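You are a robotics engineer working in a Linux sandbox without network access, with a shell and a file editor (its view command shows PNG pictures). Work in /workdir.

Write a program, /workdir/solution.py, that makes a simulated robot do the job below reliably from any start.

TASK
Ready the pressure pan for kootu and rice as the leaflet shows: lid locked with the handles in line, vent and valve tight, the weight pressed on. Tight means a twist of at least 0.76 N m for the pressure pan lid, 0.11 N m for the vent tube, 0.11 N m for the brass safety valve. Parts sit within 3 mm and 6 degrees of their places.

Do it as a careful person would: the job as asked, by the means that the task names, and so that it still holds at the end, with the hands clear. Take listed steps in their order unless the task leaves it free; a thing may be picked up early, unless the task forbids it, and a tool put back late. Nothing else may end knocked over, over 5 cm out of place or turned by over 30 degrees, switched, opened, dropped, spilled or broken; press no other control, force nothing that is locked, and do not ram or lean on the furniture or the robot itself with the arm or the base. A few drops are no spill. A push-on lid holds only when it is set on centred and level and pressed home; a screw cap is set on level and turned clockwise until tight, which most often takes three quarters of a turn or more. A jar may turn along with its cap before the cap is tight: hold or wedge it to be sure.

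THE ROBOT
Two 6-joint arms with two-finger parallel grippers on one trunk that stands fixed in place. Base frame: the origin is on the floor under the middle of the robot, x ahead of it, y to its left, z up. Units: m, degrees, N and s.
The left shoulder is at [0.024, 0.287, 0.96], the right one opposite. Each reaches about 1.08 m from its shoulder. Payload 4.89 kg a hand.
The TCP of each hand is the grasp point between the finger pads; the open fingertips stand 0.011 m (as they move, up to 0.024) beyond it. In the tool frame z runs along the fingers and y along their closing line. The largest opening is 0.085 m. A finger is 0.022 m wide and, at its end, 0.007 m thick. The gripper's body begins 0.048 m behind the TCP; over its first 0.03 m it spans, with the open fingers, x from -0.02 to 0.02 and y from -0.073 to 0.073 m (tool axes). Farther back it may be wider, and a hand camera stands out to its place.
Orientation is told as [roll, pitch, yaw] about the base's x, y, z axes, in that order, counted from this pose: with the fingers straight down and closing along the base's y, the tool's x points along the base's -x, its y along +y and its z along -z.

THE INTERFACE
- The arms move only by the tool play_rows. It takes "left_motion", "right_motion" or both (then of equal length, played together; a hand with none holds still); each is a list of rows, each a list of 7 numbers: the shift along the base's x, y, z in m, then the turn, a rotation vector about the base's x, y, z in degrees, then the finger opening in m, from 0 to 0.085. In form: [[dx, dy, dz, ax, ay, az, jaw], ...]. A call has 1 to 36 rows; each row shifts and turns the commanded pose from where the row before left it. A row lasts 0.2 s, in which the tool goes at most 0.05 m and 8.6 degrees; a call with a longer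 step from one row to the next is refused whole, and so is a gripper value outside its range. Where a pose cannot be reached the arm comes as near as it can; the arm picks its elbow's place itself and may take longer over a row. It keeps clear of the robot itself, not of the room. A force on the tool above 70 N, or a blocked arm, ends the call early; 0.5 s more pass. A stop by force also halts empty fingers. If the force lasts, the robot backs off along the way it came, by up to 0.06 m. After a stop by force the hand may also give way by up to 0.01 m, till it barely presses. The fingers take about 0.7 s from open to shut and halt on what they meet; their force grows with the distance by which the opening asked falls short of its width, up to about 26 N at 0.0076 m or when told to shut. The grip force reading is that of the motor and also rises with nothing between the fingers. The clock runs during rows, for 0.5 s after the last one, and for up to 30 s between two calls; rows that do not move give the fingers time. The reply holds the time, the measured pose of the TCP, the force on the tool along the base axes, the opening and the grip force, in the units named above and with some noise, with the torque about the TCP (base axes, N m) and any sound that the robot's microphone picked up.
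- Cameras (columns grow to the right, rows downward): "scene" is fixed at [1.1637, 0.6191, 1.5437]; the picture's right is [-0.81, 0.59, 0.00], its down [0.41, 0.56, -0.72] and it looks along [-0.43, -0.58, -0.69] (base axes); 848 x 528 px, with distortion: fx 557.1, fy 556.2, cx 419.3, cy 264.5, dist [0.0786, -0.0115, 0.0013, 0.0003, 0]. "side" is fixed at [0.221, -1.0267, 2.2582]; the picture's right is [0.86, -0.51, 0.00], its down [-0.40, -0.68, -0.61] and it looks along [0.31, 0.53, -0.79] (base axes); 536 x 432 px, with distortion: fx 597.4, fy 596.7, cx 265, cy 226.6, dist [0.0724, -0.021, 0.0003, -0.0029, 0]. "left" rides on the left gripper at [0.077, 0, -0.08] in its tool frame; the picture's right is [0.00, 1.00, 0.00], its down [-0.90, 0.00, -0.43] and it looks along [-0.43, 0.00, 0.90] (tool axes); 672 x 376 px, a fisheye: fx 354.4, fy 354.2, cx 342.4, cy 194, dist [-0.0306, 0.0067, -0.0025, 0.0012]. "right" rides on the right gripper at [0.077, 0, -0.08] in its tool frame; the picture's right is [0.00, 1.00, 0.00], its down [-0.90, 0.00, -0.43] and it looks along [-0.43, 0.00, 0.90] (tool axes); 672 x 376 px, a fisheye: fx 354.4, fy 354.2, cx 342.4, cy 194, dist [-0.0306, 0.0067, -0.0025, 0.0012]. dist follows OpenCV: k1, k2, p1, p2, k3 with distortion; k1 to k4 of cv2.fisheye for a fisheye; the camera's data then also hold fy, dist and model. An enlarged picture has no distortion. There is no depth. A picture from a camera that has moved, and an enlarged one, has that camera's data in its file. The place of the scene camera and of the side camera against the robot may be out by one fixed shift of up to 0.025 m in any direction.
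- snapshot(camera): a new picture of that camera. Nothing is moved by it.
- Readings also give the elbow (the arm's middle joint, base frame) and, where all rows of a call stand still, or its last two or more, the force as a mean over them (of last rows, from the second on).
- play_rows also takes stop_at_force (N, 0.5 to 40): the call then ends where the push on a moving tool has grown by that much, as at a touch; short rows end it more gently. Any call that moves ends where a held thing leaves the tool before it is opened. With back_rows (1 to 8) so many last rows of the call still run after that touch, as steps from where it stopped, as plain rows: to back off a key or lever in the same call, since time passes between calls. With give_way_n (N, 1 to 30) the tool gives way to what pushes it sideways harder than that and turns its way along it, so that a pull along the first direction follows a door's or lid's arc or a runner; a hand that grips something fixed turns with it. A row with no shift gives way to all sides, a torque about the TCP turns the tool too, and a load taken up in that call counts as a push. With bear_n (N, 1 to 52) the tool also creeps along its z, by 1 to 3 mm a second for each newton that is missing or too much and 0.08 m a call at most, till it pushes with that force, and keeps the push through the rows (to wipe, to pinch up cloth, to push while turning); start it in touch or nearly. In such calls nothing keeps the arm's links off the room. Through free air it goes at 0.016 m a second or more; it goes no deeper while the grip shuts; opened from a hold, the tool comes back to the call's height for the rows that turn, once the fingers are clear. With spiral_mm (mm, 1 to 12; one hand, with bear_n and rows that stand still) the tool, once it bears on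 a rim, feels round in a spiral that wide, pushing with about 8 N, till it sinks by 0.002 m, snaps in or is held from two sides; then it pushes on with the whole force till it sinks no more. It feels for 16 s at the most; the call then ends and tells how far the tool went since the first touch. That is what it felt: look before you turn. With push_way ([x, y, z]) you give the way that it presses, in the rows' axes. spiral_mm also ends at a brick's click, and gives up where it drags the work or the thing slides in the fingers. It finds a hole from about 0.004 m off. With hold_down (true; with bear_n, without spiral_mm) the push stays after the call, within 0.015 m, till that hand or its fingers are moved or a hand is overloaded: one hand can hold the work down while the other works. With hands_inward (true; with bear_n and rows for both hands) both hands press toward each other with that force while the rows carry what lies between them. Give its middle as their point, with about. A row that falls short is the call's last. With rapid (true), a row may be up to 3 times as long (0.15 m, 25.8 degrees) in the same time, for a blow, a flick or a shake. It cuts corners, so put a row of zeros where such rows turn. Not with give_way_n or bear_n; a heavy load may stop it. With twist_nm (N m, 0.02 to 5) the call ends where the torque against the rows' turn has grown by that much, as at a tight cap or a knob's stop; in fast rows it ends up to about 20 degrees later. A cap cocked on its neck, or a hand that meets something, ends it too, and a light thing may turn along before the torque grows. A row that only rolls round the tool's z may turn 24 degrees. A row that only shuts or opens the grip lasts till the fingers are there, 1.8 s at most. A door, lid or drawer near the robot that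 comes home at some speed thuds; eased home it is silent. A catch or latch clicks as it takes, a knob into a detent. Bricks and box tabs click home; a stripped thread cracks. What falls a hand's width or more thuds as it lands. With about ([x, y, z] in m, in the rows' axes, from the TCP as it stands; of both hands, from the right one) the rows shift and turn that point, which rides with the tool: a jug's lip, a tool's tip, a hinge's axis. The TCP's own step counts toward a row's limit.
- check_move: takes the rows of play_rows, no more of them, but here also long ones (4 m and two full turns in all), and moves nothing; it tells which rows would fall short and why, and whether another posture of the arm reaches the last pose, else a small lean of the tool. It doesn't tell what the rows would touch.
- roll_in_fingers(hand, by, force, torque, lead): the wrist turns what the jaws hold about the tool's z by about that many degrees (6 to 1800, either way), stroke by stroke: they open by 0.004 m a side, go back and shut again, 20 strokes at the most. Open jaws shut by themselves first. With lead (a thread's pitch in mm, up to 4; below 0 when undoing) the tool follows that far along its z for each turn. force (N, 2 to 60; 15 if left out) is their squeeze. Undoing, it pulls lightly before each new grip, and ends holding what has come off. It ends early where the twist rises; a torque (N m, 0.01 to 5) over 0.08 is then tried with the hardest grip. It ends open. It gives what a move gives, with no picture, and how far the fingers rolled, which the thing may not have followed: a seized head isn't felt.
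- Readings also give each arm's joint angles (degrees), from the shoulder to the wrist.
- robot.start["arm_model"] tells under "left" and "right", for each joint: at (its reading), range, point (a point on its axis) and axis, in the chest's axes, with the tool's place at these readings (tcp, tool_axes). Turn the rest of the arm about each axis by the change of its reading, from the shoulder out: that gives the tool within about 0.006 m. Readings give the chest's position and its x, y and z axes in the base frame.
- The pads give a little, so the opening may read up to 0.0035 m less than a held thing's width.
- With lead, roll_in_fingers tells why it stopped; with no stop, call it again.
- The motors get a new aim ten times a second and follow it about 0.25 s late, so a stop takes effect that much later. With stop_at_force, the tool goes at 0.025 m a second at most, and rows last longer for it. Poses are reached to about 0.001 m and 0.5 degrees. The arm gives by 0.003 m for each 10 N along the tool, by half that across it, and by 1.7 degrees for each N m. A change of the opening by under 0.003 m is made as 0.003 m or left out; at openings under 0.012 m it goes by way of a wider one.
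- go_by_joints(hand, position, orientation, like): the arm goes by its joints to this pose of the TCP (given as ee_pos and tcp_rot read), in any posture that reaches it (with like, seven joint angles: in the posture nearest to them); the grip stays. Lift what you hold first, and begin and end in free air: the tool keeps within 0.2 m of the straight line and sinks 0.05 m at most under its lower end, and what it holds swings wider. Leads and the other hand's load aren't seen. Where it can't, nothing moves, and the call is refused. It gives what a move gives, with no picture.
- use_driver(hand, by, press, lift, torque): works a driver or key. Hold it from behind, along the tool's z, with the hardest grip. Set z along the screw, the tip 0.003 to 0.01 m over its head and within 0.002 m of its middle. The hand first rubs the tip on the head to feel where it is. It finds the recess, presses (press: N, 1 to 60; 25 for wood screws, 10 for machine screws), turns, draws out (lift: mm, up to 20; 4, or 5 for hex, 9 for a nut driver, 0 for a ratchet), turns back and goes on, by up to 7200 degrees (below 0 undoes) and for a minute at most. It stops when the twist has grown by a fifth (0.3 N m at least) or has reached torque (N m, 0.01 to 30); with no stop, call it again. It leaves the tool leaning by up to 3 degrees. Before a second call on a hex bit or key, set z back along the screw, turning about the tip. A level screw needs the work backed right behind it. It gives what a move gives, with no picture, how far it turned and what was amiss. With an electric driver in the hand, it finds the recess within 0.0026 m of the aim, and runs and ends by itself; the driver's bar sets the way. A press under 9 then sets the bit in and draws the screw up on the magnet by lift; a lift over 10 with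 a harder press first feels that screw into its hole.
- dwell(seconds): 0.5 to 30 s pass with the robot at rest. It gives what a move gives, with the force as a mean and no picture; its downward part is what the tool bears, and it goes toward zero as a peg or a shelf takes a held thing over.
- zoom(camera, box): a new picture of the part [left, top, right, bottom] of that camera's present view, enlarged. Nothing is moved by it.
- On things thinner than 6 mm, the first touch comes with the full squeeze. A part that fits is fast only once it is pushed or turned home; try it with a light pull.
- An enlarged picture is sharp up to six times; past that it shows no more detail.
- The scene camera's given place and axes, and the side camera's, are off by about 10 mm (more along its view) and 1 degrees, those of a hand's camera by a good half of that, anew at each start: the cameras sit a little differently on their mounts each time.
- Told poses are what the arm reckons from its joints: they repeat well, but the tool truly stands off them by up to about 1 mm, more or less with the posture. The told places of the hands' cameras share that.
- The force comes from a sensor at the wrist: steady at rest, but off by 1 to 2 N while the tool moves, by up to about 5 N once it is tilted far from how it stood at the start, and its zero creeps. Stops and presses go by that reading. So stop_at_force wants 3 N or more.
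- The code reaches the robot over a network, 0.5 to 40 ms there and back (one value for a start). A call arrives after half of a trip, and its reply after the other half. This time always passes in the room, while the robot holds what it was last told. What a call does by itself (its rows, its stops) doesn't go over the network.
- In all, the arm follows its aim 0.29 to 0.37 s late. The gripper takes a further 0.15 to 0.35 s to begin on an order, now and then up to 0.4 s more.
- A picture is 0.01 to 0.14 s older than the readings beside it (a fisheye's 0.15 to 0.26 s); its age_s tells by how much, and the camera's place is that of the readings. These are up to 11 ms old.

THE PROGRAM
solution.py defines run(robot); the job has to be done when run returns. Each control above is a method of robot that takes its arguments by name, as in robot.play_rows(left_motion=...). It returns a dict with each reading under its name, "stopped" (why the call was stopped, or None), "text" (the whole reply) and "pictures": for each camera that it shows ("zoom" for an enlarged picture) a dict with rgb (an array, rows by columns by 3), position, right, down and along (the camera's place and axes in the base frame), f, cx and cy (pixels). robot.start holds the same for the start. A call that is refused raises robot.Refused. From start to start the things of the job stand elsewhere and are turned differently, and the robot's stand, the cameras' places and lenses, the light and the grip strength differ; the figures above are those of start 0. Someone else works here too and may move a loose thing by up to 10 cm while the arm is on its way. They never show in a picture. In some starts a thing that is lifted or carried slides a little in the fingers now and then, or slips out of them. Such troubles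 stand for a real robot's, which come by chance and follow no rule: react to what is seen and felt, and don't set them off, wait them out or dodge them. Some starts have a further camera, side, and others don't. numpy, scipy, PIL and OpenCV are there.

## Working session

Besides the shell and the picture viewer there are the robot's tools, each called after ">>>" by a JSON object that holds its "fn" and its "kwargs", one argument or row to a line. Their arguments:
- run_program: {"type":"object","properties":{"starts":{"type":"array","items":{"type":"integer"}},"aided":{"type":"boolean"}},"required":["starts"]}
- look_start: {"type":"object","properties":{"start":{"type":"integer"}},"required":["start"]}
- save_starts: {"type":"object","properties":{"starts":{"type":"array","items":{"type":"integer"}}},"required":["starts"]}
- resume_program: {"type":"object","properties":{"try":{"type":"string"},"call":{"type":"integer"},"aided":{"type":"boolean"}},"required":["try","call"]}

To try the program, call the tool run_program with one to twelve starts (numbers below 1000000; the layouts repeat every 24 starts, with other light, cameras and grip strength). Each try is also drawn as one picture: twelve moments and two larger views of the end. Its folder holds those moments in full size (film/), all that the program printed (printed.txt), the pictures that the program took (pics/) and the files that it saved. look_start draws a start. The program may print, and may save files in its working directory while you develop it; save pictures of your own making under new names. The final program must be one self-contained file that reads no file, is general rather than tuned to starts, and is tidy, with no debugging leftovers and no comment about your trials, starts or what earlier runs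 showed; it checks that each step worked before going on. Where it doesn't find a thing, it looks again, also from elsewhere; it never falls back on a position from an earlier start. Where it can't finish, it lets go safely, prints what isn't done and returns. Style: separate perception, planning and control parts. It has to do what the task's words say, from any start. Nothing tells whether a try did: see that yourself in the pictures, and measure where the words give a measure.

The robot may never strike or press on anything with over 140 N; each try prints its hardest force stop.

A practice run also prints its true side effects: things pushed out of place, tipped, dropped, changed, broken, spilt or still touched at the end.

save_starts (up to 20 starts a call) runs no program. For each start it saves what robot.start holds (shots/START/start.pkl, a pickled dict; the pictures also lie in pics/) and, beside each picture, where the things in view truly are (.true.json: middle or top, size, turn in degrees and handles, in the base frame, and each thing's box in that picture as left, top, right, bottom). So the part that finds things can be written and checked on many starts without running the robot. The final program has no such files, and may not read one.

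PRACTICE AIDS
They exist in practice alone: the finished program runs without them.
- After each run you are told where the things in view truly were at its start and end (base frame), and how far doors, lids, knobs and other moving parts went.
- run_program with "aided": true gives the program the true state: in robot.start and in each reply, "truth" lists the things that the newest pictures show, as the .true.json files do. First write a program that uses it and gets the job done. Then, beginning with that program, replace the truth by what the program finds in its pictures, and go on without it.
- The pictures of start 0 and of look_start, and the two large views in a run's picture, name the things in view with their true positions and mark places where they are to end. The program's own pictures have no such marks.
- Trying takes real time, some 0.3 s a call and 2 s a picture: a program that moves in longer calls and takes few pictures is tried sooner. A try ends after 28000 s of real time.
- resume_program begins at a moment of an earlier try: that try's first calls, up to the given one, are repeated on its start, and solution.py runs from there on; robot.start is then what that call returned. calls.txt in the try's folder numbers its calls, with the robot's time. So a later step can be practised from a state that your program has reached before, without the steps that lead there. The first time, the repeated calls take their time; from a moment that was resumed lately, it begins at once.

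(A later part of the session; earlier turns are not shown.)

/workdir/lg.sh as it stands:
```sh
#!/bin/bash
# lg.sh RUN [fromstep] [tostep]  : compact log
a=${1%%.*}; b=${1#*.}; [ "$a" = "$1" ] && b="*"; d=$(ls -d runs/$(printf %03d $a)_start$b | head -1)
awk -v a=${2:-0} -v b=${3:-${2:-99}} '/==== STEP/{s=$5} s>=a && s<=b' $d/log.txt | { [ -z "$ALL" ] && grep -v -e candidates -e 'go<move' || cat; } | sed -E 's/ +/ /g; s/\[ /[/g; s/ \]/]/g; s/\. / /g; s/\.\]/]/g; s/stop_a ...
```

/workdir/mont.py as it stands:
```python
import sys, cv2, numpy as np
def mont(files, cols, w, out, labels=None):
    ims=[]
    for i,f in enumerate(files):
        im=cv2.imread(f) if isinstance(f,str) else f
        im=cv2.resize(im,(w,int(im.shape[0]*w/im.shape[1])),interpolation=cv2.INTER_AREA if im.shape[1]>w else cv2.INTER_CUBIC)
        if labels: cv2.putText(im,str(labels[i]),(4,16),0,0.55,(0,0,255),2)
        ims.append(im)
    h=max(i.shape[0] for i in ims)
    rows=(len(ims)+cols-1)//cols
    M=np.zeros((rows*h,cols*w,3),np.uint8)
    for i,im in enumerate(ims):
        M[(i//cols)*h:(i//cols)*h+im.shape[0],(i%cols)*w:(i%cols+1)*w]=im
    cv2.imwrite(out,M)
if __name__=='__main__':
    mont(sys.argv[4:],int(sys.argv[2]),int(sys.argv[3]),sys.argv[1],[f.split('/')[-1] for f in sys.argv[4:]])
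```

>>> {"fn": "run_program", "kwargs": {
  "starts": [23,12,0,1,3,6],
  "aided": true
}}

```text
start 23: the program ran to its end; ended at 744 s after 266 calls; force stops 0; side effects: none; picture: runs/016_start23/film.png
truly, at the start (base frame, m): pressure pan middle [0.862, 0.05, 0.796], turned -180.0 degrees; lifting trivet middle [0.774, -0.172, 0.794], turned -89.0 degrees; rice pan middle [0.766, -0.37, 0.766], turned -89.0 degrees; cabbage pan middle [0.947, -0.188, 0.766], turned -89.0 degrees; flat pan cover middle [0.939, -0.368, 0.755], turned -89.0 degrees; red washer middle [0.734, 0.497, 0.754], turned -88.0 degrees; black washer middle [0.738, 0.357, 0.754], turned -88.0 degrees; pressure pan lid middle [0.898, 0.362, 0.769], turned -88.0 degrees; vent tube middle [0.736, 0.427, 0.765], turned -88.0 degrees; brass safety valve middle [0.74, 0.287, 0.752], turned -88.0 degrees; small whistle weight middle [0.742, 0.217, 0.767], turned -88.0 degrees; teal tray middle [0.848, 0.36, 0.748], turned -88.0 degrees
truly, at the end (base frame, m): pressure pan middle [0.861, 0.052, 0.796], turned 179.0 degrees; lifting trivet middle [0.928, 0.051, 0.795], turned -1.0 degrees; rice pan middle [0.928, 0.05, 0.774], turned -90.0 degrees; cabbage pan middle [0.928, 0.05, 0.813], turned -76.0 degrees; flat pan cover middle [0.927, 0.05, 0.841], turned -91.0 degrees; red washer middle [0.927, 0.051, 0.884], turned -55.0 degrees; black washer middle [0.977, 0.05, 0.883], turned -17.0 degrees; pressure pan lid middle [0.863, 0.052, 0.87], turned 179.0 degrees; vent tube middle [0.928, 0.051, 0.906], turned -31.0 degrees; brass safety valve middle [0.978, 0.05, 0.892], turned -83.0 degrees; small whistle weight middle [0.928, 0.051, 0.928], turned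 11.0 degrees
9@159: The lid is locked with 1.37 N m, 0.8 degrees off the line.
11@196: The vent tube is down on its washer and holds 0.2 N m.
13@237: The safety valve is down on its washer and holds 0.2 N m.
15@266: The pressure pan is ready. | calls 266 pics 71 1771s

start 12: the program ran to its end; ended at 976 s after 332 calls; force stops 0; side effects: none; picture: runs/016_start12/film.png
truly, at the start (base frame, m): pressure pan middle [0.806, 0.11, 0.796], turned 179.0 degrees; lifting trivet middle [0.707, -0.133, 0.794], turned -90.0 degrees; rice pan middle [0.698, -0.331, 0.766], turned -90.0 degrees; cabbage pan middle [0.88, -0.15, 0.766], turned -90.0 degrees; flat pan cover middle [0.871, -0.33, 0.755], turned -90.0 degrees; red washer middle [0.688, 0.564, 0.754], turned -91.0 degrees; black washer middle [0.686, 0.424, 0.754], turned -91.0 degrees; pressure pan lid middle [0.846, 0.422, 0.769], turned -91.0 degrees; vent tube middle [0.687, 0.494, 0.765], turned -91.0 degrees; brass safety valve middle [0.685, 0.354, 0.752], turned -91.0 degrees; small whistle weight middle [0.684, 0.284, 0.767], turned -91.0 degrees
truly, at the end (base frame, m): pressure pan middle [0.807, 0.11, 0.796], turned 178.0 degrees; lifting trivet middle [0.873, 0.108, 0.795], turned -3.0 degrees; rice pan middle [0.873, 0.107, 0.774], turned -92.0 degrees; cabbage pan middle [0.874, 0.107, 0.813], turned -92.0 degrees; flat pan cover middle [0.873, 0.107, 0.841], turned -92.0 degrees; red washer middle [0.874, 0.107, 0.884], turned 31.0 degrees; black washer middle [0.924, 0.105, 0.883], turned -38.0 degrees; pressure pan lid middle [0.809, 0.11, 0.87], turned 178.0 degrees; vent tube middle [0.874, 0.108, 0.906], turned -37.0 degrees; brass safety valve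 middle [0.924, 0.105, 0.892], turned -107.0 degrees; small whistle weight middle [0.874, 0.108, 0.928], turned -36.0 degrees
8@138: Trouble: the left hand did not get there (out of reach).
8@147: Trouble: the left hand did not get there (out of reach).
8@156: Trouble: the left hand did not get there (out of reach).
9@213: The lid is locked with 1.37 N m, -0.4 degrees off the line.
11@257: The vent tube is down on its washer and holds 0.2 N m.
13@297: Trouble: the safety valve does not come tight.
13@307: The safety valve is down on its washer and holds 0.2 N m.
15@332: The pressure pan is ready. | calls 332 pics 93 2271s

start 0: the program ran to its end; ended at 815 s after 310 calls; force stops 0; side effects: none; picture: runs/016_start0/film.png
truly, at the start (base frame, m): pressure pan middle [0.854, -0.048, 0.796], turned -177.0 degrees; lifting trivet middle [0.768, -0.277, 0.794], turned -92.0 degrees; rice pan middle [0.753, -0.475, 0.766], turned -92.0 degrees; cabbage pan middle [0.94, -0.3, 0.766], turned -92.0 degrees; flat pan cover middle [0.926, -0.48, 0.755], turned -92.0 degrees; red washer middle [0.739, 0.417, 0.754], turned -91.0 degrees; black washer middle [0.737, 0.277, 0.754], turned -91.0 degrees; pressure pan lid middle [0.897, 0.275, 0.769], turned -91.0 degrees; vent tube middle [0.738, 0.347, 0.765], turned -91.0 degrees; brass safety valve middle [0.735, 0.207, 0.752], turned -91.0 degrees; small whistle weight middle [0.734, 0.137, 0.767], turned -91.0 degrees; teal tray middle [0.843, -0.377, 0.746], turned -92.0 degrees
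truly, at the end (base frame, m): pressure pan middle [0.851, -0.044, 0.796], turned -179.0 degrees; lifting trivet middle [0.917, -0.043, 0.795], turned -179.0 degrees; rice pan middle [0.917, -0.044, 0.774], turned -92.0 degrees; cabbage pan middle [0.917, -0.043, 0.813], turned -91.0 degrees; flat pan cover middle [0.917, -0.043, 0.841], turned -91.0 degrees; red washer middle [0.918, -0.043, 0.884], turned -82.0 degrees; black washer middle [0.968, -0.042, 0.883], turned -36.0 degrees; pressure pan lid middle [0.853, -0.044, 0.87], turned -179.0 degrees; vent tube middle [0.918, -0.043, 0.906], turned -32.0 degrees; brass safety valve middle [0.968, -0.042, 0.892], turned 4.0 degrees; small whistle weight middle [0.918, -0.043, 0.928], turned 25.0 degrees
9@187: The lid is locked with 1.40 N m, 0.6 degrees off the line.
11@230: The vent tube is down on its washer and holds 0.2 N m.
13@255: Trouble: the safety valve is no longer where it was seen.
13@260: Trouble: the safety valve is no longer where it was seen.
13@287: The safety valve is down on its washer and holds 0.2 N m.
15@310: The pressure pan is ready. | calls 310 pics 89 1853s

start 1: the program ran to its end; ended at 580 s after 250 calls; force stops 0; side effects: none; picture: runs/016_start1/film.png
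truly, at the start (base frame, m): pressure pan middle [0.862, -0.05, 0.796], turned -180.0 degrees; lifting trivet middle [0.766, -0.283, 0.794], turned -90.0 degrees; rice pan middle [0.758, -0.481, 0.766], turned -90.0 degrees; cabbage pan middle [0.939, -0.299, 0.766], turned -90.0 degrees; flat pan cover middle [0.931, -0.479, 0.755], turned -90.0 degrees; red washer middle [0.737, 0.405, 0.754], turned -90.0 degrees; black washer middle [0.737, 0.265, 0.754], turned -90.0 degrees; pressure pan lid middle [0.897, 0.266, 0.769], turned -90.0 degrees; vent tube middle [0.737, 0.335, 0.765], turned -90.0 degrees; brass safety valve middle [0.737, 0.195, 0.752], turned -90.0 degrees; small whistle weight middle [0.737, 0.125, 0.767], turned -90.0 degrees; teal tray middle [0.845, -0.38, 0.746], turned -90.0 degrees
truly, at the end (base frame, m): pressure pan middle [0.857, -0.02, 0.796], turned -169.0 degrees; lifting trivet middle [0.924, -0.009, 0.795], turned 10.0 degrees; rice pan middle [0.924, -0.009, 0.774], turned -80.0 degrees; cabbage pan middle [0.924, -0.008, 0.813], turned -82.0 degrees; flat pan cover middle [0.923, -0.008, 0.841], turned -80.0 degrees; red washer middle [0.756, 0.515, 0.754], turned -105.0 degrees; black washer middle [0.719, 0.379, 0.754], turned -105.0 degrees; pressure pan lid middle [0.865, -0.035, 0.87], turned -155.0 degrees; vent tube middle [0.738, 0.447, 0.765], turned -105.0 degrees; brass safety valve middle [0.701, 0.312, 0.752], turned -105.0 degrees; small whistle weight middle [0.682, 0.245, 0.767], turned -105.0 degrees
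4@77: Trouble: the cabbage pan is not seen in the fingers.
4@109: Trouble: the cabbage pan is not seen in the fingers.
9@230: Trouble: the lid is not seen down on the pan.
9@233: Trouble: the lid is not seen down on the pan.
9@236: Trouble: the lid is not seen down on the pan.
9@239: Trouble: the lid is not seen down on the pan.
9@242: Trouble: the lid is not seen down on the pan.
9@250: Stopped, since the lid is not seen down on the pan. Not done: the lid locked; the red washer on its stud; the  | calls 250 pics 75 852s

start 3: the program ran to its end; ended at 817 s after 295 calls; force stops 0; side effects: none; picture: runs/016_start3/film.png
truly, at the start (base frame, m): pressure pan middle [0.862, 0.0, 0.796], turned -180.0 degrees; lifting trivet middle [0.769, -0.217, 0.794], turned -90.0 degrees; rice pan middle [0.759, -0.415, 0.766], turned -90.0 degrees; cabbage pan middle [0.942, -0.235, 0.766], turned -90.0 degrees; flat pan cover middle [0.932, -0.415, 0.755], turned -90.0 degrees; red washer middle [0.734, 0.458, 0.754], turned -88.0 degrees; black washer middle [0.74, 0.318, 0.754], turned -88.0 degrees; pressure pan lid middle [0.899, 0.325, 0.769], turned -88.0 degrees; vent tube middle [0.737, 0.388, 0.765], turned -88.0 degrees; brass safety valve middle [0.742, 0.248, 0.752], turned -88.0 degrees; small whistle weight middle [0.745, 0.178, 0.767], turned -88.0 degrees; teal tray middle [0.847, -0.315, 0.746], turned -90.0 degrees; teal tray middle [0.85, 0.322, 0.748], turned -88.0 degrees
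truly, at the end (base frame, m): pressure pan middle [0.86, 0.004, 0.796], turned 179.0 degrees; lifting trivet middle [0.927, 0.002, 0.795], turned 178.0 degrees; rice pan middle [0.927, 0.001, 0.774], turned -92.0 degrees; cabbage pan middle [0.927, 0.002, 0.813], turned -92.0 degrees; flat pan cover middle [0.927, 0.002, 0.841], turned -90.0 degrees; red washer middle [0.927, 0.003, 0.884], turned -76.0 degrees; black washer middle [0.977, 0.0, 0.883], turned -32.0 degrees; pressure pan lid middle [0.863, 0.007, 0.87], turned 177.0 degrees; vent tube middle [0.927, 0.003, 0.906], turned -38.0 degrees; brass safety valve middle [0.977, 0.0, 0.892], turned -41.0 degrees; small whistle weight middle [0.927, 0.003, 0.928], turned 42.0 degrees
9@183: The lid is locked with 1.43 N m, -2.0 degrees off the line.
11@224: The vent tube is down on its washer and holds 0.2 N m.
13@268: The safety valve is down on its washer and holds 0.2 N m.
15@295: The pressure pan is ready. | calls 295 pics 79 1914s

start 6: the program ran to its end; ended at 243 s after 99 calls; force stops 0; side effects: none; picture: runs/016_start6/film.png
truly, at the start (base frame, m): pressure pan middle [0.798, 0.04, 0.796], turned -176.0 degrees; lifting trivet middle [0.718, -0.182, 0.794], turned -92.0 degrees; rice pan middle [0.701, -0.38, 0.766], turned -92.0 degrees; cabbage pan middle [0.89, -0.206, 0.766], turned -92.0 degrees; flat pan cover middle [0.874, -0.386, 0.755], turned -92.0 degrees; red washer middle [0.687, 0.505, 0.754], turned -90.0 degrees; black washer middle [0.687, 0.365, 0.754], turned -90.0 degrees; pressure pan lid middle [0.847, 0.366, 0.769], turned -90.0 degrees; vent tube middle [0.687, 0.435, 0.765], turned -90.0 degrees; brass safety valve middle [0.687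, 0.295, 0.752], turned -90.0 degrees; small whistle weight middle [0.687, 0.225, 0.767], turned -90.0 degrees; teal tray middle [0.792, -0.283, 0.746], turned -92.0 degrees
truly, at the end (base frame, m): pressure pan middle [0.748, 0.045, 0.796], turned -177.0 degrees; lifting trivet middle [0.814, 0.047, 0.795], turned -177.0 degrees; rice pan middle [0.815, 0.047, 0.774], turned -93.0 degrees; cabbage pan middle [0.89, -0.206, 0.766], turned -92.0 degrees; flat pan cover middle [0.874, -0.386, 0.755], turned -92.0 degrees; red washer middle [0.687, 0.505, 0.754], turned -90.0 degrees; black washer middle [0.687, 0.365, 0.754], turned -90.0 degrees; pressure pan lid middle [0.847, 0.366, 0.769], turned -90.0 degrees; vent tube middle [0.687, 0.435, 0.765], turned -90.0 degrees; brass safety valve middle [0.687, 0.295, 0.752], turned -90.0 degrees; small whistle weight middle [0.687, 0.225, 0.767], turned -90.0 degrees
3@93: Trouble: the rice pan does not sit in its place.
3@99: Stopped, since the right hand did not get there (out of reach). Not done: the rice pan on the trivet; the cabb | calls 99 pics 24 255s
```

```bash
cd /workdir; ALL=1 ./lg.sh 16.6 3 3 | grep -v candid | cut -c1-200 | sed -n '8,34p;60,80p'
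```

```text
[55 130s] R go<rise [701 -445.4 822.9] [-0.2 0.1 -0.1] w3.8 F [0.3 -0.1 -2.9] => RICE[702 -382 766] y-93 t2
[56 135s] R go<move [817.3 -17.7 925.8] [0 0.3 2.3] w3.5 F [0.3 0.2 -2.9] => RICE[816 46 866] y-94 t3
[57 135s] #30 held_pose RICE 020_right [816.5 45.8 863.9] y2.3 t2.4 e0.76 c0.90 dg [2.7 -0.9 -6.6] err [0.5 -0.2 -2.1] 0.0 3.1s
[57 135s] #31 locate PAN 020_right [813.6 46.9 739.8] y-177.5 t0.0 e0.82 c0.47 dg [0 -0.4 -0.2] err [-0.9 -1.6 -0.2] -0.5 0.2s
[58 140s] R go<lower_into_pan [814.7 -8.5 950.3] [-10.5 0.5 2.3] w3.5 F [0.3 0.1 -3.2] => RICE[814 47 880] y-94 t13
[59 145s] R lower_to<lower_into_pan {sf: 5} [814.3 -7.4 847.1] [-10.4 0.5 2.3] w3.5 F [0.4 -0.4 -2.9] => RICE[813 48 777] y-94 t13
[60 147s] R lower_to<lower_into_pan {sf: 3} [814.7 -8.3 838.8] [-10.4 0.5 2.3] w3.5 F [0 0.7 -3.2] => RICE[814 47 768] y-94 t13
[61 148s] R open<leave [814.8 -8.2 838.9] [-10.4 0.5 2.3] w12.9 F [0.4 0.1 -0.8] => RICE[815 46 752] y-93 t0
[62 151s] R go<lower_into_pan [814.4 -8 900.6] [0 -0.1 2.4] w12.9 F [0.4 0.2 0.4] 
[63 154s] R go<move [784.6 39.5 1018.7] [-0.1 0.1 0.3] w85.1 F [-0.1 0.3 0.7] 
[64 154s] #32 locate PAN 021_zoom [813.6 47.3 740.1] y-177.6 t0.0 e0.86 c0.86 dg [0 0.5 0.1] err [-0.9 -1.2 0.1] -0.6 1.1s
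[64 154s] #33 locate PAN 021_zoom [813.6 47.3 740.1] y-177.6 t0.0 e0.87 c0.86 dg [-0 0 0] err [-0.9 -1.2 0.1] -0.6 0.3s
[64 154s] #34 locate RICE 021_zoom [812.4 45.7 756.6] y2.4 t2.0 e0.63 c0.77 dg [-1.4 -1.2 4.6] err [-2.6 -0.3 4.6] 0.0 0.1s
[65 160s] R go<move [817 84.1 900.1] [0.2 -14 85] w0.0 F [-0.1 0.3 0.4] 
[66 164s] R lower_to<nudge_rice {sf: 4.0} [817 84.5 815.4] [0.2 -14 85] w0.0 F [0.3 0.1 1.1] 
[67 166s] R nudge_rice<put_in_pan {sf: 9} [818.4 92.4 814.8] [0.2 -13.9 85] w0.0 F [-0.3 -0.9 0.1] 
[68 168s] R go<nudge_rice [816.2 85.1 816.1] [0.1 -14 85.5] w0.0 F [0.2 0.1 0.8] 
[69 170s] R go<nudge_rice [816.8 84.6 899.8] [-0.4 -14.2 85.1] w0.0 F [-0.5 0.1 -0.2] 
[70 175s] R go<move [783.6 39.8 1019.5] [0.3 0.2 0.2] w84.7 F [0.2 0.2 0.8] 
[71 175s] #35 locate PAN 022_zoom [813.5 47.3 740.2] y-177.6 t0.0 e0.85 c0.79 dg [-0.2 0 0.2] err [-1 -1.2 0.2] -0.6 0.9s
[71 175s] #36 locate PAN 022_zoom [813.4 47.3 740.3] y-177.6 t0.0 e0.85 c0.79 dg [-0 0 0.1] err [-1.1 -1.2 0.3] -0.6 0.3s
[71 175s] #37 locate RICE 022_zoom [813.2 44.1 754.2] y2.4 t1.4 e0.63 c0.73 dg [-0.4 -2.7 2.2] err [-1.8 -1.9 2.2] -0.0 0.1s
[72 181s] R go<move [808.2 83.9 900.1] [-0.2 14 -82.1] w0.0 F [-0.1 0.3 -0.2] 
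[73 185s] R lower_to<nudge_rice {sf: 4.0} [808.2 84.3 813.8] [-0.2 14 -82.1] w0.0 F [-0.7 0.3 0.6] 
[74 187s] R nudge_rice<put_in_pan {sf: 9} [807.9 92.6 813.5] [-0.2 13.9 -82.1] w0.0 F [-0.3 -2 0.8] => RICE[815 47 752] y-93 t0
[75 189s] R go<nudge_rice [807.7 84.5 813.4] [-0.2 14 -82.1] w0.0 F [-0.6 -0.2 0.9] 
[76 191s] R go<nudge_rice [808 84.6 899.7] [0.4 14.1 -81.4] w0.0 F [-0.6 0.1 0.5] 
[97 237s] L go<move [479.6 420 1080.2] [0 0 0] w85.1 F [0.1 0.7 1.2] 
[98 239s] R go<move [771.8 58.2 965.3] [0.7 13.5 -26.6] w85.1 F [-0.2 -0.1 0.5] {right hand out of reach, approached as f: row 2 (row 2: joint 3 at its end (1 is at the shoulder); short by 0.025 m and
[99 243s] R go<move [479.7 -399.4 1079.8] [-0.3 0 0.3] w85.1 F [0.3 -0.2 0.9] 
[99 243s] !!! Stopped, since the right hand did not get there (out of reach) Not done: the rice pan on the trivet; the cabbage pan on the rice pan; the cover on the cabbage pan; the left hands camera 
```

```bash
cd /workdir && ./lg.sh 16.1 4 4 | grep -e held_pose -e '!!!' -e 'rise<take' | cut -c1-200; ALL=1 TQ=1 ./lg.sh 16.1 7 9 | grep -v candid | cut -c1-250 | sed -E 's/(TRIVET|RICE|CABBAGE|COVER)\[[^]]*\] y[-0-9]* t[0-9]*//g' | head -48
```

```text
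[77 187s] #40 held_pose CABBAGE 026_right [776.1 -34.9 864.8] y-1.7 t5.4 e0.29 c0.70 dg [-0.2 -3.8 -5.9] err [0.1 3.1 12.8] -0.0 4.2s
[77 187s] !!! Trouble: the cabbage pan is not seen in the fingers.
[109 259s] #47 held_pose CABBAGE 034_right [760 -36.2 870.5] y-1.2 t0.6 e0.30 c0.65 dg [-1.3 0.2 0.2] err [-2 6.8 16.5] 0.0 4.5s
[109 259s] !!! Trouble: the cabbage pan is not seen in the fingers.
[134 317s] #54 held_pose CABBAGE 041_right [674.5 86.3 866.5] y-0.6 t3.4 e0.72 c0.59 dg [0.3 -3 -4.2] err [0.5 -0.7 0.5] -0.0 0.3s
[190 439s] ==== STEP 7 the pan held by its handle
[191 444s] R go<move [655.8 87.9 1018.7] [-0.3 0.1 0] w85.2 F [0.2 0.1 -0] T [0.03, -0.01, 0.01] 
[192 444s] #96 locate PAN 063_zoom [674.3 87.9 740.7] y179.1 t0.1 e0.86 c0.86 dg [0.6 -0.1 0.7] err [0.7 -0.1 0.7] -0.9 0.9s
[193 449s] R go<move [445 91.2 895.9] [-0.4 -70.2 -0.5] w60.0 F [0.6 0.2 -1.7] T [-0.04, -0.21, -0.14] 
[194 449s] #97 locate PAN 064_right [678 80.5 741.4] y179.2 t0.8 e0.63 c0.95 dg [3.7 -7.4 0.6] err [4.4 -7.5 1.4] -0.8 0.2s
[195 452s] R lower_to<hold_pan {sf: 6} [445.9 91.5 856.2] [-0.3 -70.2 -0.5] w60.0 F [0.4 -0.1 -1.9] T [-0.06, -0.29, -0.11] {right hand out of reach, approached as f: "row 11 (row 11: the arm would meet the robots body; short by 0.005 m and 0.0 degre
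[196 454s] R shut<hold_pan [445.8 91.4 856.2] [-0.3 -70.1 -0.5] w31.6 F [0.3 -0.2 -1.6] T [0.07, -0.23, -0.41] => PAN[674.6 86.8 740] y179 t0   
[196 454s] ==== STEP 8 the lid set on
[197 459s] L go<move [656.4 88.3 1020.8] [0.1 -0.3 -0.3] w85.2 F [-0.3 -0.6 0] T [0.01, 0.05, 0.02] 
[198 459s] #98 locate PAN 065_zoom [674.2 87.3 740.6] y178.4 t0.1 e0.79 c0.82 dg [-0.1 -0.6 -0.1] err [-0.4 0.5 0.6] -0.6 1.0s
[198 459s] #99 locate PAN 065_zoom [674.2 87.3 740.8] y178.4 t0.1 e0.78 c0.82 dg [-0 -0 0.2] err [-0.4 0.4 0.8] -0.6 0.3s
[199 464s] L go<move [868.7 394.2 943.1] [0 0.2 -12.8] w85.2 F [-0.5 -0.5 0] T [0.07, -0.11, 0.03] 
[200 464s] #100 locate LID 066_zoom [887 390.8 743.8] y-104.2 t0.0 e0.72 c0.91 dg [-1.8 1.7 -0.2] err [-0.6 -0.7 -0.2] -0.2 1.0s
[201 467s] L go<move [893.6 415.1 829.4] [0 0.1 -13.8] w75.2 F [-0.4 -0.8 0.1] T [0.12, -0.08, 0.04] 
[202 467s] #101 refine LID 067_left [887.1 390.9 743.5] y-104.3 t0.1 e0.64 c0.91 dg [0 0 -0.3] err [-0.5 -0.7 -0.5] -0.3 0.1s
[203 469s] L lower_to<take {sf: 4.0} [892.9 416 801.3] [0 0.2 -13.8] w75.2 F [-0.8 0.2 0.7] T [-0.03, -0.09, 0.03] 
[204 472s] L shut<take [893.3 415.7 801.4] [0 0.1 -13.9] w58.4 F [-1 0.3 1.2] T [-0.15, -0.09, -0.12] => LID[888.6 390.6 744] y-104 t0
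[205 473s] L go<rise [893.4 415.6 826.4] [0.4 0.2 -13.8] w58.4 F [-0.1 -0.5 -4.6] T [0.24, -0.01, 0.03] => LID[888.6 390.6 767] y-104 t0
[206 478s] L go<move [695.8 99.2 925] [-0.2 -0.2 -61.2] w58.4 F [-0.5 -0.3 -4.1] T [0.17, -0.19, 0.05] => LID[674.4 86.3 867] y-151 t0
[207 478s] #102 held_pose LID 068_left [673.3 86 867.1] y-151.8 t0.7 e0.57 c0.78 dg [-0.1 -0.6 -0.1] err [-1.1 -0.3 0.1] -0.8 1.4s
[208 481s] L go<set_down [696.4 100.7 924.7] [-0.3 0.3 -61.2] w58.4 F [-0.5 0.2 -3.6] T [0.04, -0.23, 0.02] => LID[674.4 88.3 866] y-151 t0
[209 483s] L lower_to<set_down {sf: 5.0} [696.5 99.2 912.3] [-0.3 0.3 -61.2] w58.4 F [-0.4 -0.5 -3.8] T [0.16, -0.22, 0.04] => LID[674.4 87.3 854] y-151 t0
[210 485s] L lower_to<set_down {sf: 4.0} [696.4 100.2 903.2] [-0.4 0.4 -61.2] w58.4 F [-0.9 -0.4 -2.5] T [0.01, -0.01, 0.04] {stopped: touch} => PAN[674.6 87.8 740] y179 t0 LID[674.4 87.3 845] y-151 t0
[211 488s] L swivel<put_lid {bear_n: 10} [698.4 96.3 903.1] [-0.4 0.4 -70.8] w58.4 F [-3.5 1.1 5.4] T [0.07, -0.03, 0.19] => LID[674.6 88.1 845] y-160 t0
[212 490s] L open<leave [698.4 96.4 903.1] [-0.5 0.4 -70.9] w72.0 F [-1 -0.5 -0.3] T [0.06, -0.09, 0.01] 
[213 491s] L go<rise [698.1 96.1 928.6] [-0.1 0.5 -71.2] w72.0 F [-0.8 -0.1 -0.4] T [0.04, -0.1, 0.02] 
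[214 493s] L go<rise [698.6 96.1 932.6] [-0.6 0.4 -71.2] w72.0 F [-1.5 -0.5 -0.3] T [0.06, -0.23, 0.01] 
[215 497s] L go<move [654.5 88.2 1043.7] [0.1 0 0.3] w85.2 F [0.1 0.4 -0.2] T [-0.12, 0.06, 0.02] 
[216 497s] #103 locate LID 069_zoom [674.2 87.6 845] y-160.7 t0.2 e0.67 c0.91 dg [0.5 0.1 -0.3] err [-0.4 -0.4 -0] -0.7 2.9s
[216 497s] ==== STEP 9 the lid locked
[217 501s] L go<move [653.5 87.6 1043.6] [0.1 0 -0.2] w85.2 F [-0.2 -0 0.4] T [-0.01, 0.0, 0.01] 
[218 501s] #104 locate LID 070_zoom [674 87.4 845.2] y-160.2 t0.1 e0.70 c0.88 dg [-0.3 -0.3 0.2] err [-0.7 -0.7 0.2] -0.2 3.3s
[219 507s] L go<move [585.4 55.4 918.3] [-0.3 0 19.8] w62.0 F [0 -0.2 0.5] T [0.0, 0.0, 0.05] 
[220 509s] L lower_to<lock_lid {sf: 4.0} [585.4 55.5 882.7] [-0.3 0 19.8] w62.0 F [-0.3 -0.5 0.5] T [0.03, 0.0, 0.02] => PAN[674.6 86.8 740] y179 t0
[221 511s] L lock_lid<attempt [585.3 55.5 882.8] [-0.3 0 19.8] w62.0 F [-0.3 -0.5 0.4] T [0.02, 0.01, 0.01] 
[222 513s] L shut<lock_lid [585.3 55.6 882.7] [0 0 19.8] w50.0 F [-0.1 -0.8 0.6] T [0.04, 0.05, -0.07] 
[223 516s] L swivel<lock_lid [579 79.7 882.7] [-0.9 -0.2 1.1] w52.4 F [-0.1 -23.7 -0.1] T [-0.17, 0.0, 0.58] => PAN[672.6 100.2 740] y-179 t0     RE
[224 517s] L swivel<lock_lid [579 81.3 883] [-1 0 0.8] w52.4 F [-1.3 -21.3 -0.3] T [-0.04, -0.17, 0.58] => PAN[673.6 103.3 740] y-178 t0     RED_W
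[225 519s] L lock_lid<attempt [579.1 81.3 883] [-1 0.1 0.9] w52.4 F [-1.4 -20.9 -0.4] T [-0.03, -0.14, 0.63] => LID[673.6 102.6 845] y-166 t0 WEIGHT[682 245 744] y-105 t0
[226 522s] L open<lock_lid [579.2 80.1 883] [-0.9 0 1.6] w64.0 F [-0.7 -0.6 -0.3] T [0.0, -0.05, 0.02] => PAN[672.5 102.5 740] y-177 t0     LID[67
[227 524s] L go<rise [579.7 88 918.1] [-0.3 -0.2 0] w64.0 F [-0.6 -0 -0.2] T [-0.08, -0.05, 0.03] 
[228 525s] L go<rise [579.4 80.3 918.1] [-0.8 -0.1 1.4] w64.0 F [0 0 -0.3] T [-0.06, 0.07, 0.01] 
[229 529s] L go<move [661.8 65.6 1043.5] [0.1 0.4 55] w85.2 F [-0.5 -0.3 -0.3] T [0.02, -0.12, 0.05] 
[230 529s] #105 locate LID 071_zoom [672.2 88 845.1] y-172.4 t1.0 e0.14 c0.92 dg [-1 6.1 -0] err [-0.1 -14.7 0.1] -7.4 3.2s
[230 529s] !!! Trouble: the lid is not seen down on the pan.
[231 534s] L go<rise [661.8 65.7 1083.6] [0 0.4 55] w85.2 F [-0.6 -0 -0.1] T [-0.04, -0.05, 0.02] => 
[232 537s] L go<move [652.1 82.5 1044] [-0.2 0 0.2] w85.2 F [0.4 0.1 -0.2] T [-0.08, 0.09, 0.03] 
[233 537s] #106 locate LID 072_zoom [676 87.4 845.4] y-178.5 t1.0 e0.15 c0.91 dg [2.8 5.5 0.3] err [3.7 -15.3 0.4] -13.5 3.1s
```

```bash
cd /workdir && ALL=1 TQ=1 ./lg.sh 16.1 3 4 | grep -v candid | cut -c1-190 | sed -E 's/(TRIVET|COVER|BLACK_WASHER|RED_WASHER|VENT|VALVE)\[[^]]*\] y[-0-9]* t[0-9]*//g' | awk 'NR>=7&&NR<=16 || NR>=27&&NR<=39' ;  ALL=1 TQ=1 ./lg.sh 16.1 4 4 | grep -A3 'shut<take' | tail -9 | cut -c1-170; grep -h "finger_force\|finger force" runs/016_start1/printed.txt | head -2
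```

```text
[58 145s] R shut<take [758.5 -545.2 800] [-0.2 0.2 -0.1] w4.0 F [0.2 -0.1 0.7] T [0.03, -0.08, -0.02] => RICE[758 -481 744] y-89 t0
[59 147s] R go<rise [758.7 -545 824.5] [-0.3 0 -0.5] w4.4 F [0.1 0.6 -3.4] T [-0.32, 0.02, -0.02] => RICE[759 -482 765] y-90 t3
[60 152s] R go<move [771.8 -95.2 925.4] [0.2 0.1 -1.5] w4.4 F [-0.1 0.4 -3.2] T [-0.22, -0.03, 0.01] => RICE[773 -32 866] y-91 t3
[61 152s] #33 held_pose RICE 022_right [774.2 -33.3 866.1] y-1.4 t3.4 e0.82 c0.93 dg [0.6 -2.8 -4.1] err [1.2 -1.3 0.1] 0.0 0.2s
[61 152s] #34 locate PAN 022_right [774.4 -31.8 740.2] y178.3 t0.0 e0.90 c0.47 dg [-0.1 -0.9 0.2] err [-0.2 -0.6 0.2] -0.7 0.2s
[62 154s] R go<lower_into_pan [772.4 -86.4 947.2] [-9.7 1 -1.6] w4.4 F [-0.3 -0 -2.5] T [-0.19, -0.05, 0.0] => RICE[773 -31 877] y-91 t13
[63 159s] R lower_to<lower_into_pan {sf: 5} [772.8 -87.2 844.4] [-9.7 1 -1.6] w4.4 F [0.1 0.2 -2.4] T [-0.21, 0.0, 0.02] => RICE[773 -31 774] y-91 t13
[64 162s] R lower_to<lower_into_pan {sf: 3} [773.5 -86.5 834.7] [-9.7 1 -1.7] w4.4 F [-0.1 -0.2 -2.5] T [-0.15, -0.03, 0.01] => RICE[774 -31 765] y-91 t13
[65 163s] R open<leave [773.5 -86.5 834.7] [-9.7 1 -1.7] w12.8 F [-0.1 -0.2 0.2] T [0.1, -0.07, 0.03] => RICE[774 -32 752] y-91 t0
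[66 166s] R go<lower_into_pan [772.7 -86.3 899.9] [-0.1 -0.1 -1.9] w12.8 F [-0.1 -0 0.3] T [0.04, -0.04, 0.0] 
[74 181s] R shut<take [940.7 -363.6 799.4] [-0.3 -0.1 0.2] w4.0 F [-0 -0 0.9] T [0.01, 0.0, 0.07] => CABBAGE[940 -300 744] y-90 t0
[75 183s] R go<rise [940.3 -364 823.8] [-0.2 -0.1 0.1] w4.0 F [0 0.2 -2.8] T [-0.17, 0.03, 0.01] => CABBAGE[940 -300 766] y-90 t2
[76 187s] R go<move [774.9 -95.4 926.2] [-0.2 0.1 -1.4] w5.2 F [-0 0.1 -2.6] T [-0.13, -0.03, 0.02] => CABBAGE[776 -38 852] y-92 t14
[77 187s] #40 held_pose CABBAGE 026_right [776.1 -34.9 864.8] y-1.7 t5.4 e0.29 c0.70 dg [-0.2 -3.8 -5.9] err [0.1 3.1 12.8] -0.0 4.2s
[77 187s] !!! Trouble: the cabbage pan is not seen in the fingers.
[78 193s] R go<rise [775.2 -95.7 956] [-0.2 0.1 -1.4] w5.6 F [0.1 0.1 -2.5] T [-0.21, -0.03, 0.0] => CABBAGE[776 -38 881] y-92 t14
[79 197s] R go<move [939.8 -363.1 824.2] [-0.4 -0.5 -0.3] w4.8 F [0.3 -0.1 -1.9] T [-0.14, 0.0, 0.01] => CABBAGE[941 -303 754] y-91 t10
[80 199s] R go<set_down [939.7 -363.1 824.3] [0 -0.1 0.5] w4.8 F [0 0.3 -2.2] T [-0.16, -0.03, 0.02] => CABBAGE[939 -303 754] y-90 t10
[81 200s] R lower_to<set_down {sf: 5.0} [941.5 -363.5 808.3] [0.1 0 0.5] w4.0 F [0.2 0.2 -1.6] T [-0.06, 0.01, 0.02] => CABBAGE[941 -300 746] y-90 t2
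[82 202s] R lower_to<set_down {sf: 4.0} [940.8 -362.9 804.6] [0 0 0.5] w4.0 F [0.1 -0.1 -1] T [-0.04, -0.02, 0.01] {stopped: touch} => CABBAGE[940 -299 744] y-90 t0
[83 204s] R open<put_back [940.8 -362.8 804.7] [0 -0.1 0.5] w22.0 F [-0.1 -0.1 0.4] T [0.01, -0.07, 0.02] 
[84 206s] R go<rise [940.8 -362.9 834.3] [0 0 0.5] w22.0 F [-0.1 -0.2 -0] T [0.01, -0.02, -0.01] 
[85 210s] R go<move [755.4 -30.7 1019.5] [-0.2 -0.2 0] w85.2 F [0.1 0.2 0.2] T [0.01, -0.01, 0.01] 
[105 251s] R shut<take [941.1 -363.4 799.8] [0.2 -0.1 0] w4.0 F [0.1 0.2 0.4] T [-0.03, 0.13, 0.05] => CABBAGE[941 -299 744] y-91 t0
[106 253s] R go<rise [941 -363.7 824.7] [-0.1 -0.1 -0.1] w4.0 F [-0.1 0 -2.9] T [-0.17, -0.07, -0.01] => CABBAGE[941 -300 767] y-91 t2
[107 257s] R go<move [761.1 -102.3 927.1] [0.2 -0.4 -1.1] w5.6 F [2.8 -5.3 0.3] T [-0.33, -0.05, -0.05] => PAN[674.6 87 740] y-180 t0 TRIVET[675 86 745] y0 t0 RICE[675 86
[108 259s] R go<move [760.7 -101.2 925.8] [0.3 0.2 -1.2] w5.6 F [3.1 -6.2 0.4] T [-0.24, -0.13, -0.06] => PAN[673.6 88 740] y-180 t0 TRIVET[674 87 745] y0 t0 RICE[675 87 
--
[131 310s] R shut<take [940.5 -363.4 799.3] [0.3 0 0] w4.0 F [0.2 -0.3 0.6] T [-0.02, -0.12, -0.03] => CABBAGE[940 -299 744] y-91 t0
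[132 312s] R go<rise [940.7 -363.5 823.6] [-0.2 0.1 0.1] w4.0 F [0.1 0.1 -2.8] T [-0.2, 0.01, -0.02] => CABBAGE[940 -300 766] y-91 t2
[133 317s] R go<move [673.5 24.1 925.6] [0.7 0.4 -0.6] w4.0 F [0.4 0.3 -2.5] T [-0.22, 0.05, -0.01] => CABBAGE[674 87 866] y-92 t2
[134 317s] #54 held_pose CABBAGE 041_right [674.5 86.3 866.5] y-0.6 t3.4 e0.72 c0.59 dg [0.3 -3 -4.2] err [0.5 -0.7 0.5] -0.0 0.3s
```

```bash
cd /workdir && python3 dev/off.py 3 620 16.1:40,47 16.6:34
```

```text
(no output)
```

View /workdir/tmp/a.png

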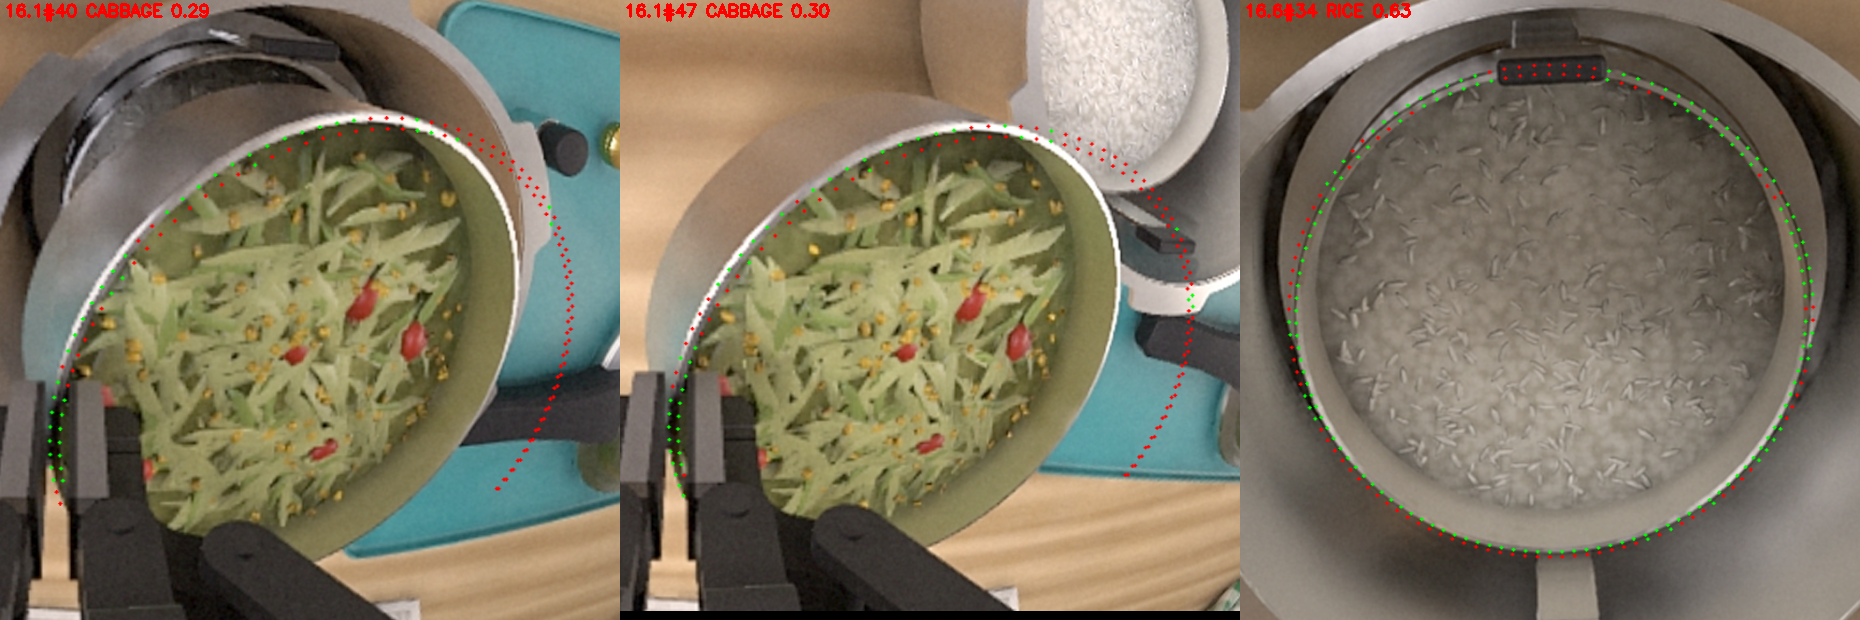

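```bash
cd /workdir && for s in 23 12 0 3 1; do echo == $s; ./lg.sh 16.$s | grep held_pose | sed -E 's/.*(#[0-9]+) held_pose ([A-Z_]+) [^]]*\] y[-0-9.]+/\1 \2/; s/ c[0-9.]+//; s/\] [-0-9.]+ [0-9.]+s/]/' | paste - - ; done; ./lg.sh 16.12 8 8 | cut -c1-200 | sed -n '5,9p'; ALL=1 ./lg.sh 16.12 8 8 | grep -m2 'out of reach' | cut -c1-300;  ./lg.sh 16.12 13 13 | grep -e roll -e by: -e '#' -e lower_to | cut -c1-250;  ./lg.sh 16.0 13 13 | head -9 | cut -c1-200
```

```text
== 23
#23 TRIVET t0.1 e0.65 dg [-0.9 -0.5 0] err [-0.2 -0.4 0.6]	#30 RICE t1.4 e0.70 dg [-0.6 -1.2 -1.8] err [0.6 -0.7 0.2]
#37 CABBAGE t2.7 e0.77 dg [0.7 -2.2 -3.3] err [-0.4 -1.4 0.4]	#44 COVER t0.2 e0.66 dg [-0.2 -0.3 0.1] err [0.8 -0.8 0.1]
#74 LID t0.8 e0.61 dg [0.4 -1 0] err [0.1 -1 0.2]	#84 RED_WASHER t0.4 e0.98 dg [0.1 0.1 0.1] err [0.1 0.4 -0.9]
#88 VENT t0.1 e0.79 dg [0.3 0.2 -0] err [0.6 0 -1.1]	#99 BLACK_WASHER t0.3 e0.98 dg [0.4 0.1 0.1] err [0.5 0.3 -0.9]
#103 VALVE t1.4 e0.82 dg [0.8 1 -3.7] err [0.3 0.4 0]	#110 WEIGHT t0.5 e0.80 dg [0.4 0.6 -1] err [0.9 0.3 -0.6]
== 12
#26 TRIVET t0.7 e0.65 dg [-0.9 0.7 0.1] err [-1.4 0.7 -0.3]	#33 RICE t2.1 e0.67 dg [-0.2 -1.5 -2.4] err [-0 0.2 -1.4]
#43 CABBAGE t1.3 e0.64 dg [-0.2 -1.2 -2.1] err [-0.2 -0 -1]	#50 COVER t0.2 e0.77 dg [-0.1 -0 0.1] err [-0.2 0.7 -1.2]
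#106 LID t0.3 e0.50 dg [-0.4 0.8 0.1] err [-0.8 0.5 -0.2]	#116 RED_WASHER t0.4 e0.93 dg [-0.4 0 -0] err [0.3 0.2 0.6]
#120 VENT t0.3 e0.59 dg [-0.1 0.4 -0] err [0.2 0.6 1]	#131 BLACK_WASHER t0.1 e0.95 dg [-0.3 0.4 -0] err [0.1 0.9 0.8]
#135 VALVE t1.3 e0.83 dg [0.7 1.3 -1.4] err [0.6 1.5 -0]	#146 WEIGHT t0.4 e0.65 dg [0.2 0.6 -0] err [0.6 1.6 0.7]
== 0
#32 TRIVET t0.6 e0.64 dg [-0.4 0.2 0.2] err [-0 -0 0.3]	#39 RICE t2.4 e0.76 dg [2 -1.4 -2.5] err [0.8 -0.3 0.7]
#46 CABBAGE t2.3 e0.86 dg [0.2 -2 -2.4] err [-0.6 -0.4 0.3]	#64 COVER t0.1 e0.79 dg [-0.8 0.3 0.1] err [-0.1 0.8 0.2]
#94 LID t0.6 e0.47 dg [-0.2 0.7 0] err [-0.8 -0.5 -0]	#104 RED_WASHER t0.2 e0.97 dg [-0.4 -0.4 -0] err [-0.1 0.1 0.6]
#108 VENT t0.4 e0.74 dg [-0.5 -0.2 -0] err [-0.9 0 0.9]	#119 BLACK_WASHER t0.1 e0.97 dg [-0.2 -0.1 -0] err [-0.2 -0.1 1]
#127 VALVE t0.1 e0.56 dg [-0.2 -0.1 0] err [0.1 0.1 1.7]	#134 WEIGHT t0.4 e0.75 dg [0.6 1.3 -1.1] err [0.5 1.8 -0.2]
== 3
#33 TRIVET t4.7 e0.55 dg [-8 0.4 -4.4] err [-4.9 -0 0.7]	#40 RICE t1.5 e0.70 dg [0.3 -1.3 -2.2] err [0.2 -0.5 -0.4]
#50 CABBAGE t1.5 e0.71 dg [1 -1.1 -1.8] err [0.5 -0.1 0.3]	#57 COVER t0.3 e0.59 dg [-0.1 0.3 -0.1] err [0.9 0.5 2]
#87 LID t1.2 e0.40 dg [0.1 1.4 -0.4] err [0.8 -0.1 -1]	#97 RED_WASHER t0.2 e0.98 dg [-0.3 0.1 0.1] err [0.3 0.5 1.3]
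#101 VENT t0.2 e0.74 dg [0.7 0.7 0] err [0.2 0.8 0.1]	#112 BLACK_WASHER t0.4 e0.99 dg [0.3 0.2 0] err [0.4 0.5 0.8]
#116 VALVE t0.1 e0.58 dg [0.1 0.5 0] err [-0.2 0.4 1]	#123 WEIGHT t0.1 e0.58 dg [0.9 0.8 -0] err [0.6 0.7 1.6]
== 1
#26 TRIVET t0.4 e0.64 dg [-0.4 -1 0] err [-0.3 -0.4 0.8]	#33 RICE t3.4 e0.82 dg [0.6 -2.8 -4.1] err [1.2 -1.3 0.1]
#40 CABBAGE t5.4 e0.29 dg [-0.2 -3.8 -5.9] err [0.1 3.1 12.8]	#47 CABBAGE t0.6 e0.30 dg [-1.3 0.2 0.2] err [-2 6.8 16.5]
#54 CABBAGE t3.4 e0.72 dg [0.3 -3 -4.2] err [0.5 -0.7 0.5]	#72 COVER t0.3 e0.69 dg [-0.6 0.1 0.1] err [1.1 1 0.4]
#102 LID t0.7 e0.57 dg [-0.1 -0.6 -0.1] err [-1.1 -0.3 0.1]	
[138 343s] !!! Trouble: the left hand did not get there (out of reach).
[139 345s] L go<rise [828.9 97.8 1050.3] [0.3 0 162] w85.1 F [0.1 0.2 0.2] => COVER[793 85 830] y-92 t0
[141 351s] #81 locate PAN 046_zoom [794.4 85.8 741.1] y177.9 t0.1 e0.86 c0.86 dg [0.3 0.1 1.1] err [-0.1 1.1 1.1] -0.1 1.2s
[141 351s] #82 locate PAN 046_zoom [794.4 85.8 741.6] y178.0 t0.1 e0.87 c0.86 dg [-0 0 0.5] err [-0.2 1.1 1.6] -0.0 0.2s
[143 356s] #83 locate LID 047_zoom [847.9 40 740] y175.1 t0.1 e0.08 c0.25 dg [-7.1 17.9 -4] err [0.8 -446.5 -4] -93.9 1.2s
[137 342s] L go<move [828.5 95 1019.9] [0 -0.4 161.6] w85.1 F [0.2 0.2 0.1] {left hand out of reach, approached as fa: row 22 (row 22: joint 6 at its end (1 is at the shoulder); short by 0.002 m and 6.0 degrees)} => TRIVET[793 85 745] y-2 t0
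[138 343s] L go<move [829.1 97.8 1011] [0.3 0 162] w85.1 F [0.2 -0.3 0.6] {left hand out of reach, approached as fa: row 1 (row 1: joint 6 at its end (1 is at the shoulder); short by 0.01 m and 2.0 degrees)} 
[280 759s] #133 locate VALVE 084_zoom [685.1 354.9 744.2] y45.0 t0.0 e0.82 c0.86 dg [-1 -4.7 0.2] err [0.1 0.9 0.2] -0.0 0.3s
[282 762s] #134 refine VALVE 085_zoom [685 354.9 744.9] y60.0 t0.0 e0.77 c0.88 dg [-0.1 -0 0.7] err [0 0.9 0.9] 0.0 0.1s
[283 764s] L lower_to<take {sf: 4.0} [685.1 355 771.4] [0.1 0.1 59.8] w40.5 F [0 0.2 0.1] 
[287 773s] #135 held_pose VALVE 086_zoom [845.6 85.5 911] y55.5 t1.3 e0.83 c0.79 dg [0.7 1.3 -1.4] err [0.6 1.5 -0] 0.0 0.4s
[289 778s] L lower_to<slip_over {sf: 3} [844.4 84.2 916.4] [0.1 1.3 54.7] w24.9 F [0.6 -0.1 0.3] {stopped: touch} => TRIVET[793 85 745] y-2 t0 BLACK_WASHER[844 83 882] y-36 t0 VALVE[844 83 889] y-96 t0
[292 843s] L screw_on<<lambda> {by: 1800, force: 30, torque: 0.2, lead: 1.25} [843.8 84 912.2] [1 -0.9 -165.3] w38.1 F [0.9 0.3 -0.3] {fingers rolled: 940.0, strokes: 6} => BLACK_WASHER[843 83 882] y-36 t0 VALVE[844 83 885] y43 t0
[295 852s] #136 locate VALVE 087_zoom [843.9 84 886.7] y55.0 t0.0 e0.77 c0.63 dg [-0.4 -0.6 2.7] err [-0.1 1 1.7] 0.0 0.2s
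[297 854s] #137 refine VALVE 088_zoom [843.9 84.1 885.6] y55.0 t0.0 e0.56 c0.71 dg [0 0.1 1.6] err [-0.1 1.1 0.6] 0.0 0.1s
[297 854s] #138 refine VALVE 088_zoom [843.9 84 886] y55.0 t0.0 e0.58 c0.71 dg [0 0.1 -1] err [-0.1 1 1] 0.0 0.0s
[297 854s] #139 refine VALVE 088_zoom [843.8 83.8 888.1] y55.0 t0.0 e0.44 c0.74 dg [-0.1 -0.1 -1.9] err [-0.2 0.8 3.1] 0.0 0.0s
[300 860s] L lower_to<screw_on {sf: 4.0} [844.1 83.7 912.8] [-0.1 0.2 55] w34.3 F [0.6 0.1 0.5] 
[301 882s] L screw_on<<lambda> {by: -240, force: 30, lead: -1.25} [843.5 83.7 914.1] [-0.2 0.4 114.7] w37.6 F [0.5 -0.1 0.6] {fingers rolled: -240.0, strokes: 2} => VALVE[844 83 886] y-78 t0
[302 912s] L screw_on<<lambda> {by: 1800, force: 30, torque: 0.2, lead: 1.25} [843.5 84.3 912.6] [-0.4 -0.6 -32.2] w37.6 F [0.6 -0.4 0.1] {stopped: the twist at the wrist rose to the torque asked for, fingers rolled: 376.0, strokes: 4} => CABBAGE[793
[305 918s] #140 locate VALVE 089_zoom [843.6 84 886.1] y55.0 t0.0 e0.82 c0.64 dg [-0.6 -0.6 2.1] err [0.6 1 2.1] -0.0 0.2s
[307 920s] #141 refine VALVE 090_zoom [843.7 84 885.6] y55.0 t0.1 e0.71 c0.71 dg [0 0 1.6] err [0.7 1 1.6] -0.0 0.2s
[307 920s] #142 refine VALVE 090_zoom [843.7 84 885.7] y55.0 t0.1 e0.76 c0.71 dg [0 0 -1.3] err [0.7 1 1.7] 0.0 0.0s
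[307 920s] #143 refine VALVE 090_zoom [843.5 83.7 889.2] y55.0 t0.0 e0.34 c0.74 dg [-0.2 -0.2 -0.8] err [0.5 0.7 5.2] -0.0 0.0s
[251 616s] ==== STEP 13 the safety valve tight
[253 622s] #121 locate VALVE 078_zoom [735.4 206.4 744.1] y-45.0 t0.0 e0.76 c0.84 dg [-4.7 5.3 0.1] err [0.4 -0.6 0.1] 0.0 0.4s
[255 626s] #122 refine VALVE 079_zoom [735.3 206.5 745.4] y45.0 t0.0 e0.51 c0.84 dg [-0.1 0.1 1.3] err [0.3 -0.5 1.4] 0.0 0.1s
[255 626s] !!! Trouble: the safety valve is no longer where it was seen.
[256 628s] L go<rise [734.8 206.3 836.5] [-0.1 0.4 45.1] w40.0 F [-0.5 0.1 -0.2] 
[258 630s] #123 locate VALVE 080_zoom [735.6 206.8 744.2] y45.0 t0.0 e0.74 c0.82 dg [0.2 0.4 0] err [0.6 -0.2 0.2] 0.0 0.3s
[260 632s] #124 refine VALVE 081_zoom [735.5 206.7 745.3] y45.0 t0.0 e0.57 c0.82 dg [-0.1 -0.1 1.2] err [0.5 -0.3 1.3] -0.0 0.2s
[260 632s] !!! Trouble: the safety valve is no longer where it was seen.
[261 635s] L go<rise [734.8 206.4 836.1] [0.1 -0.3 45.1] w40.9 F [-0.6 0.2 -0.1] 
```

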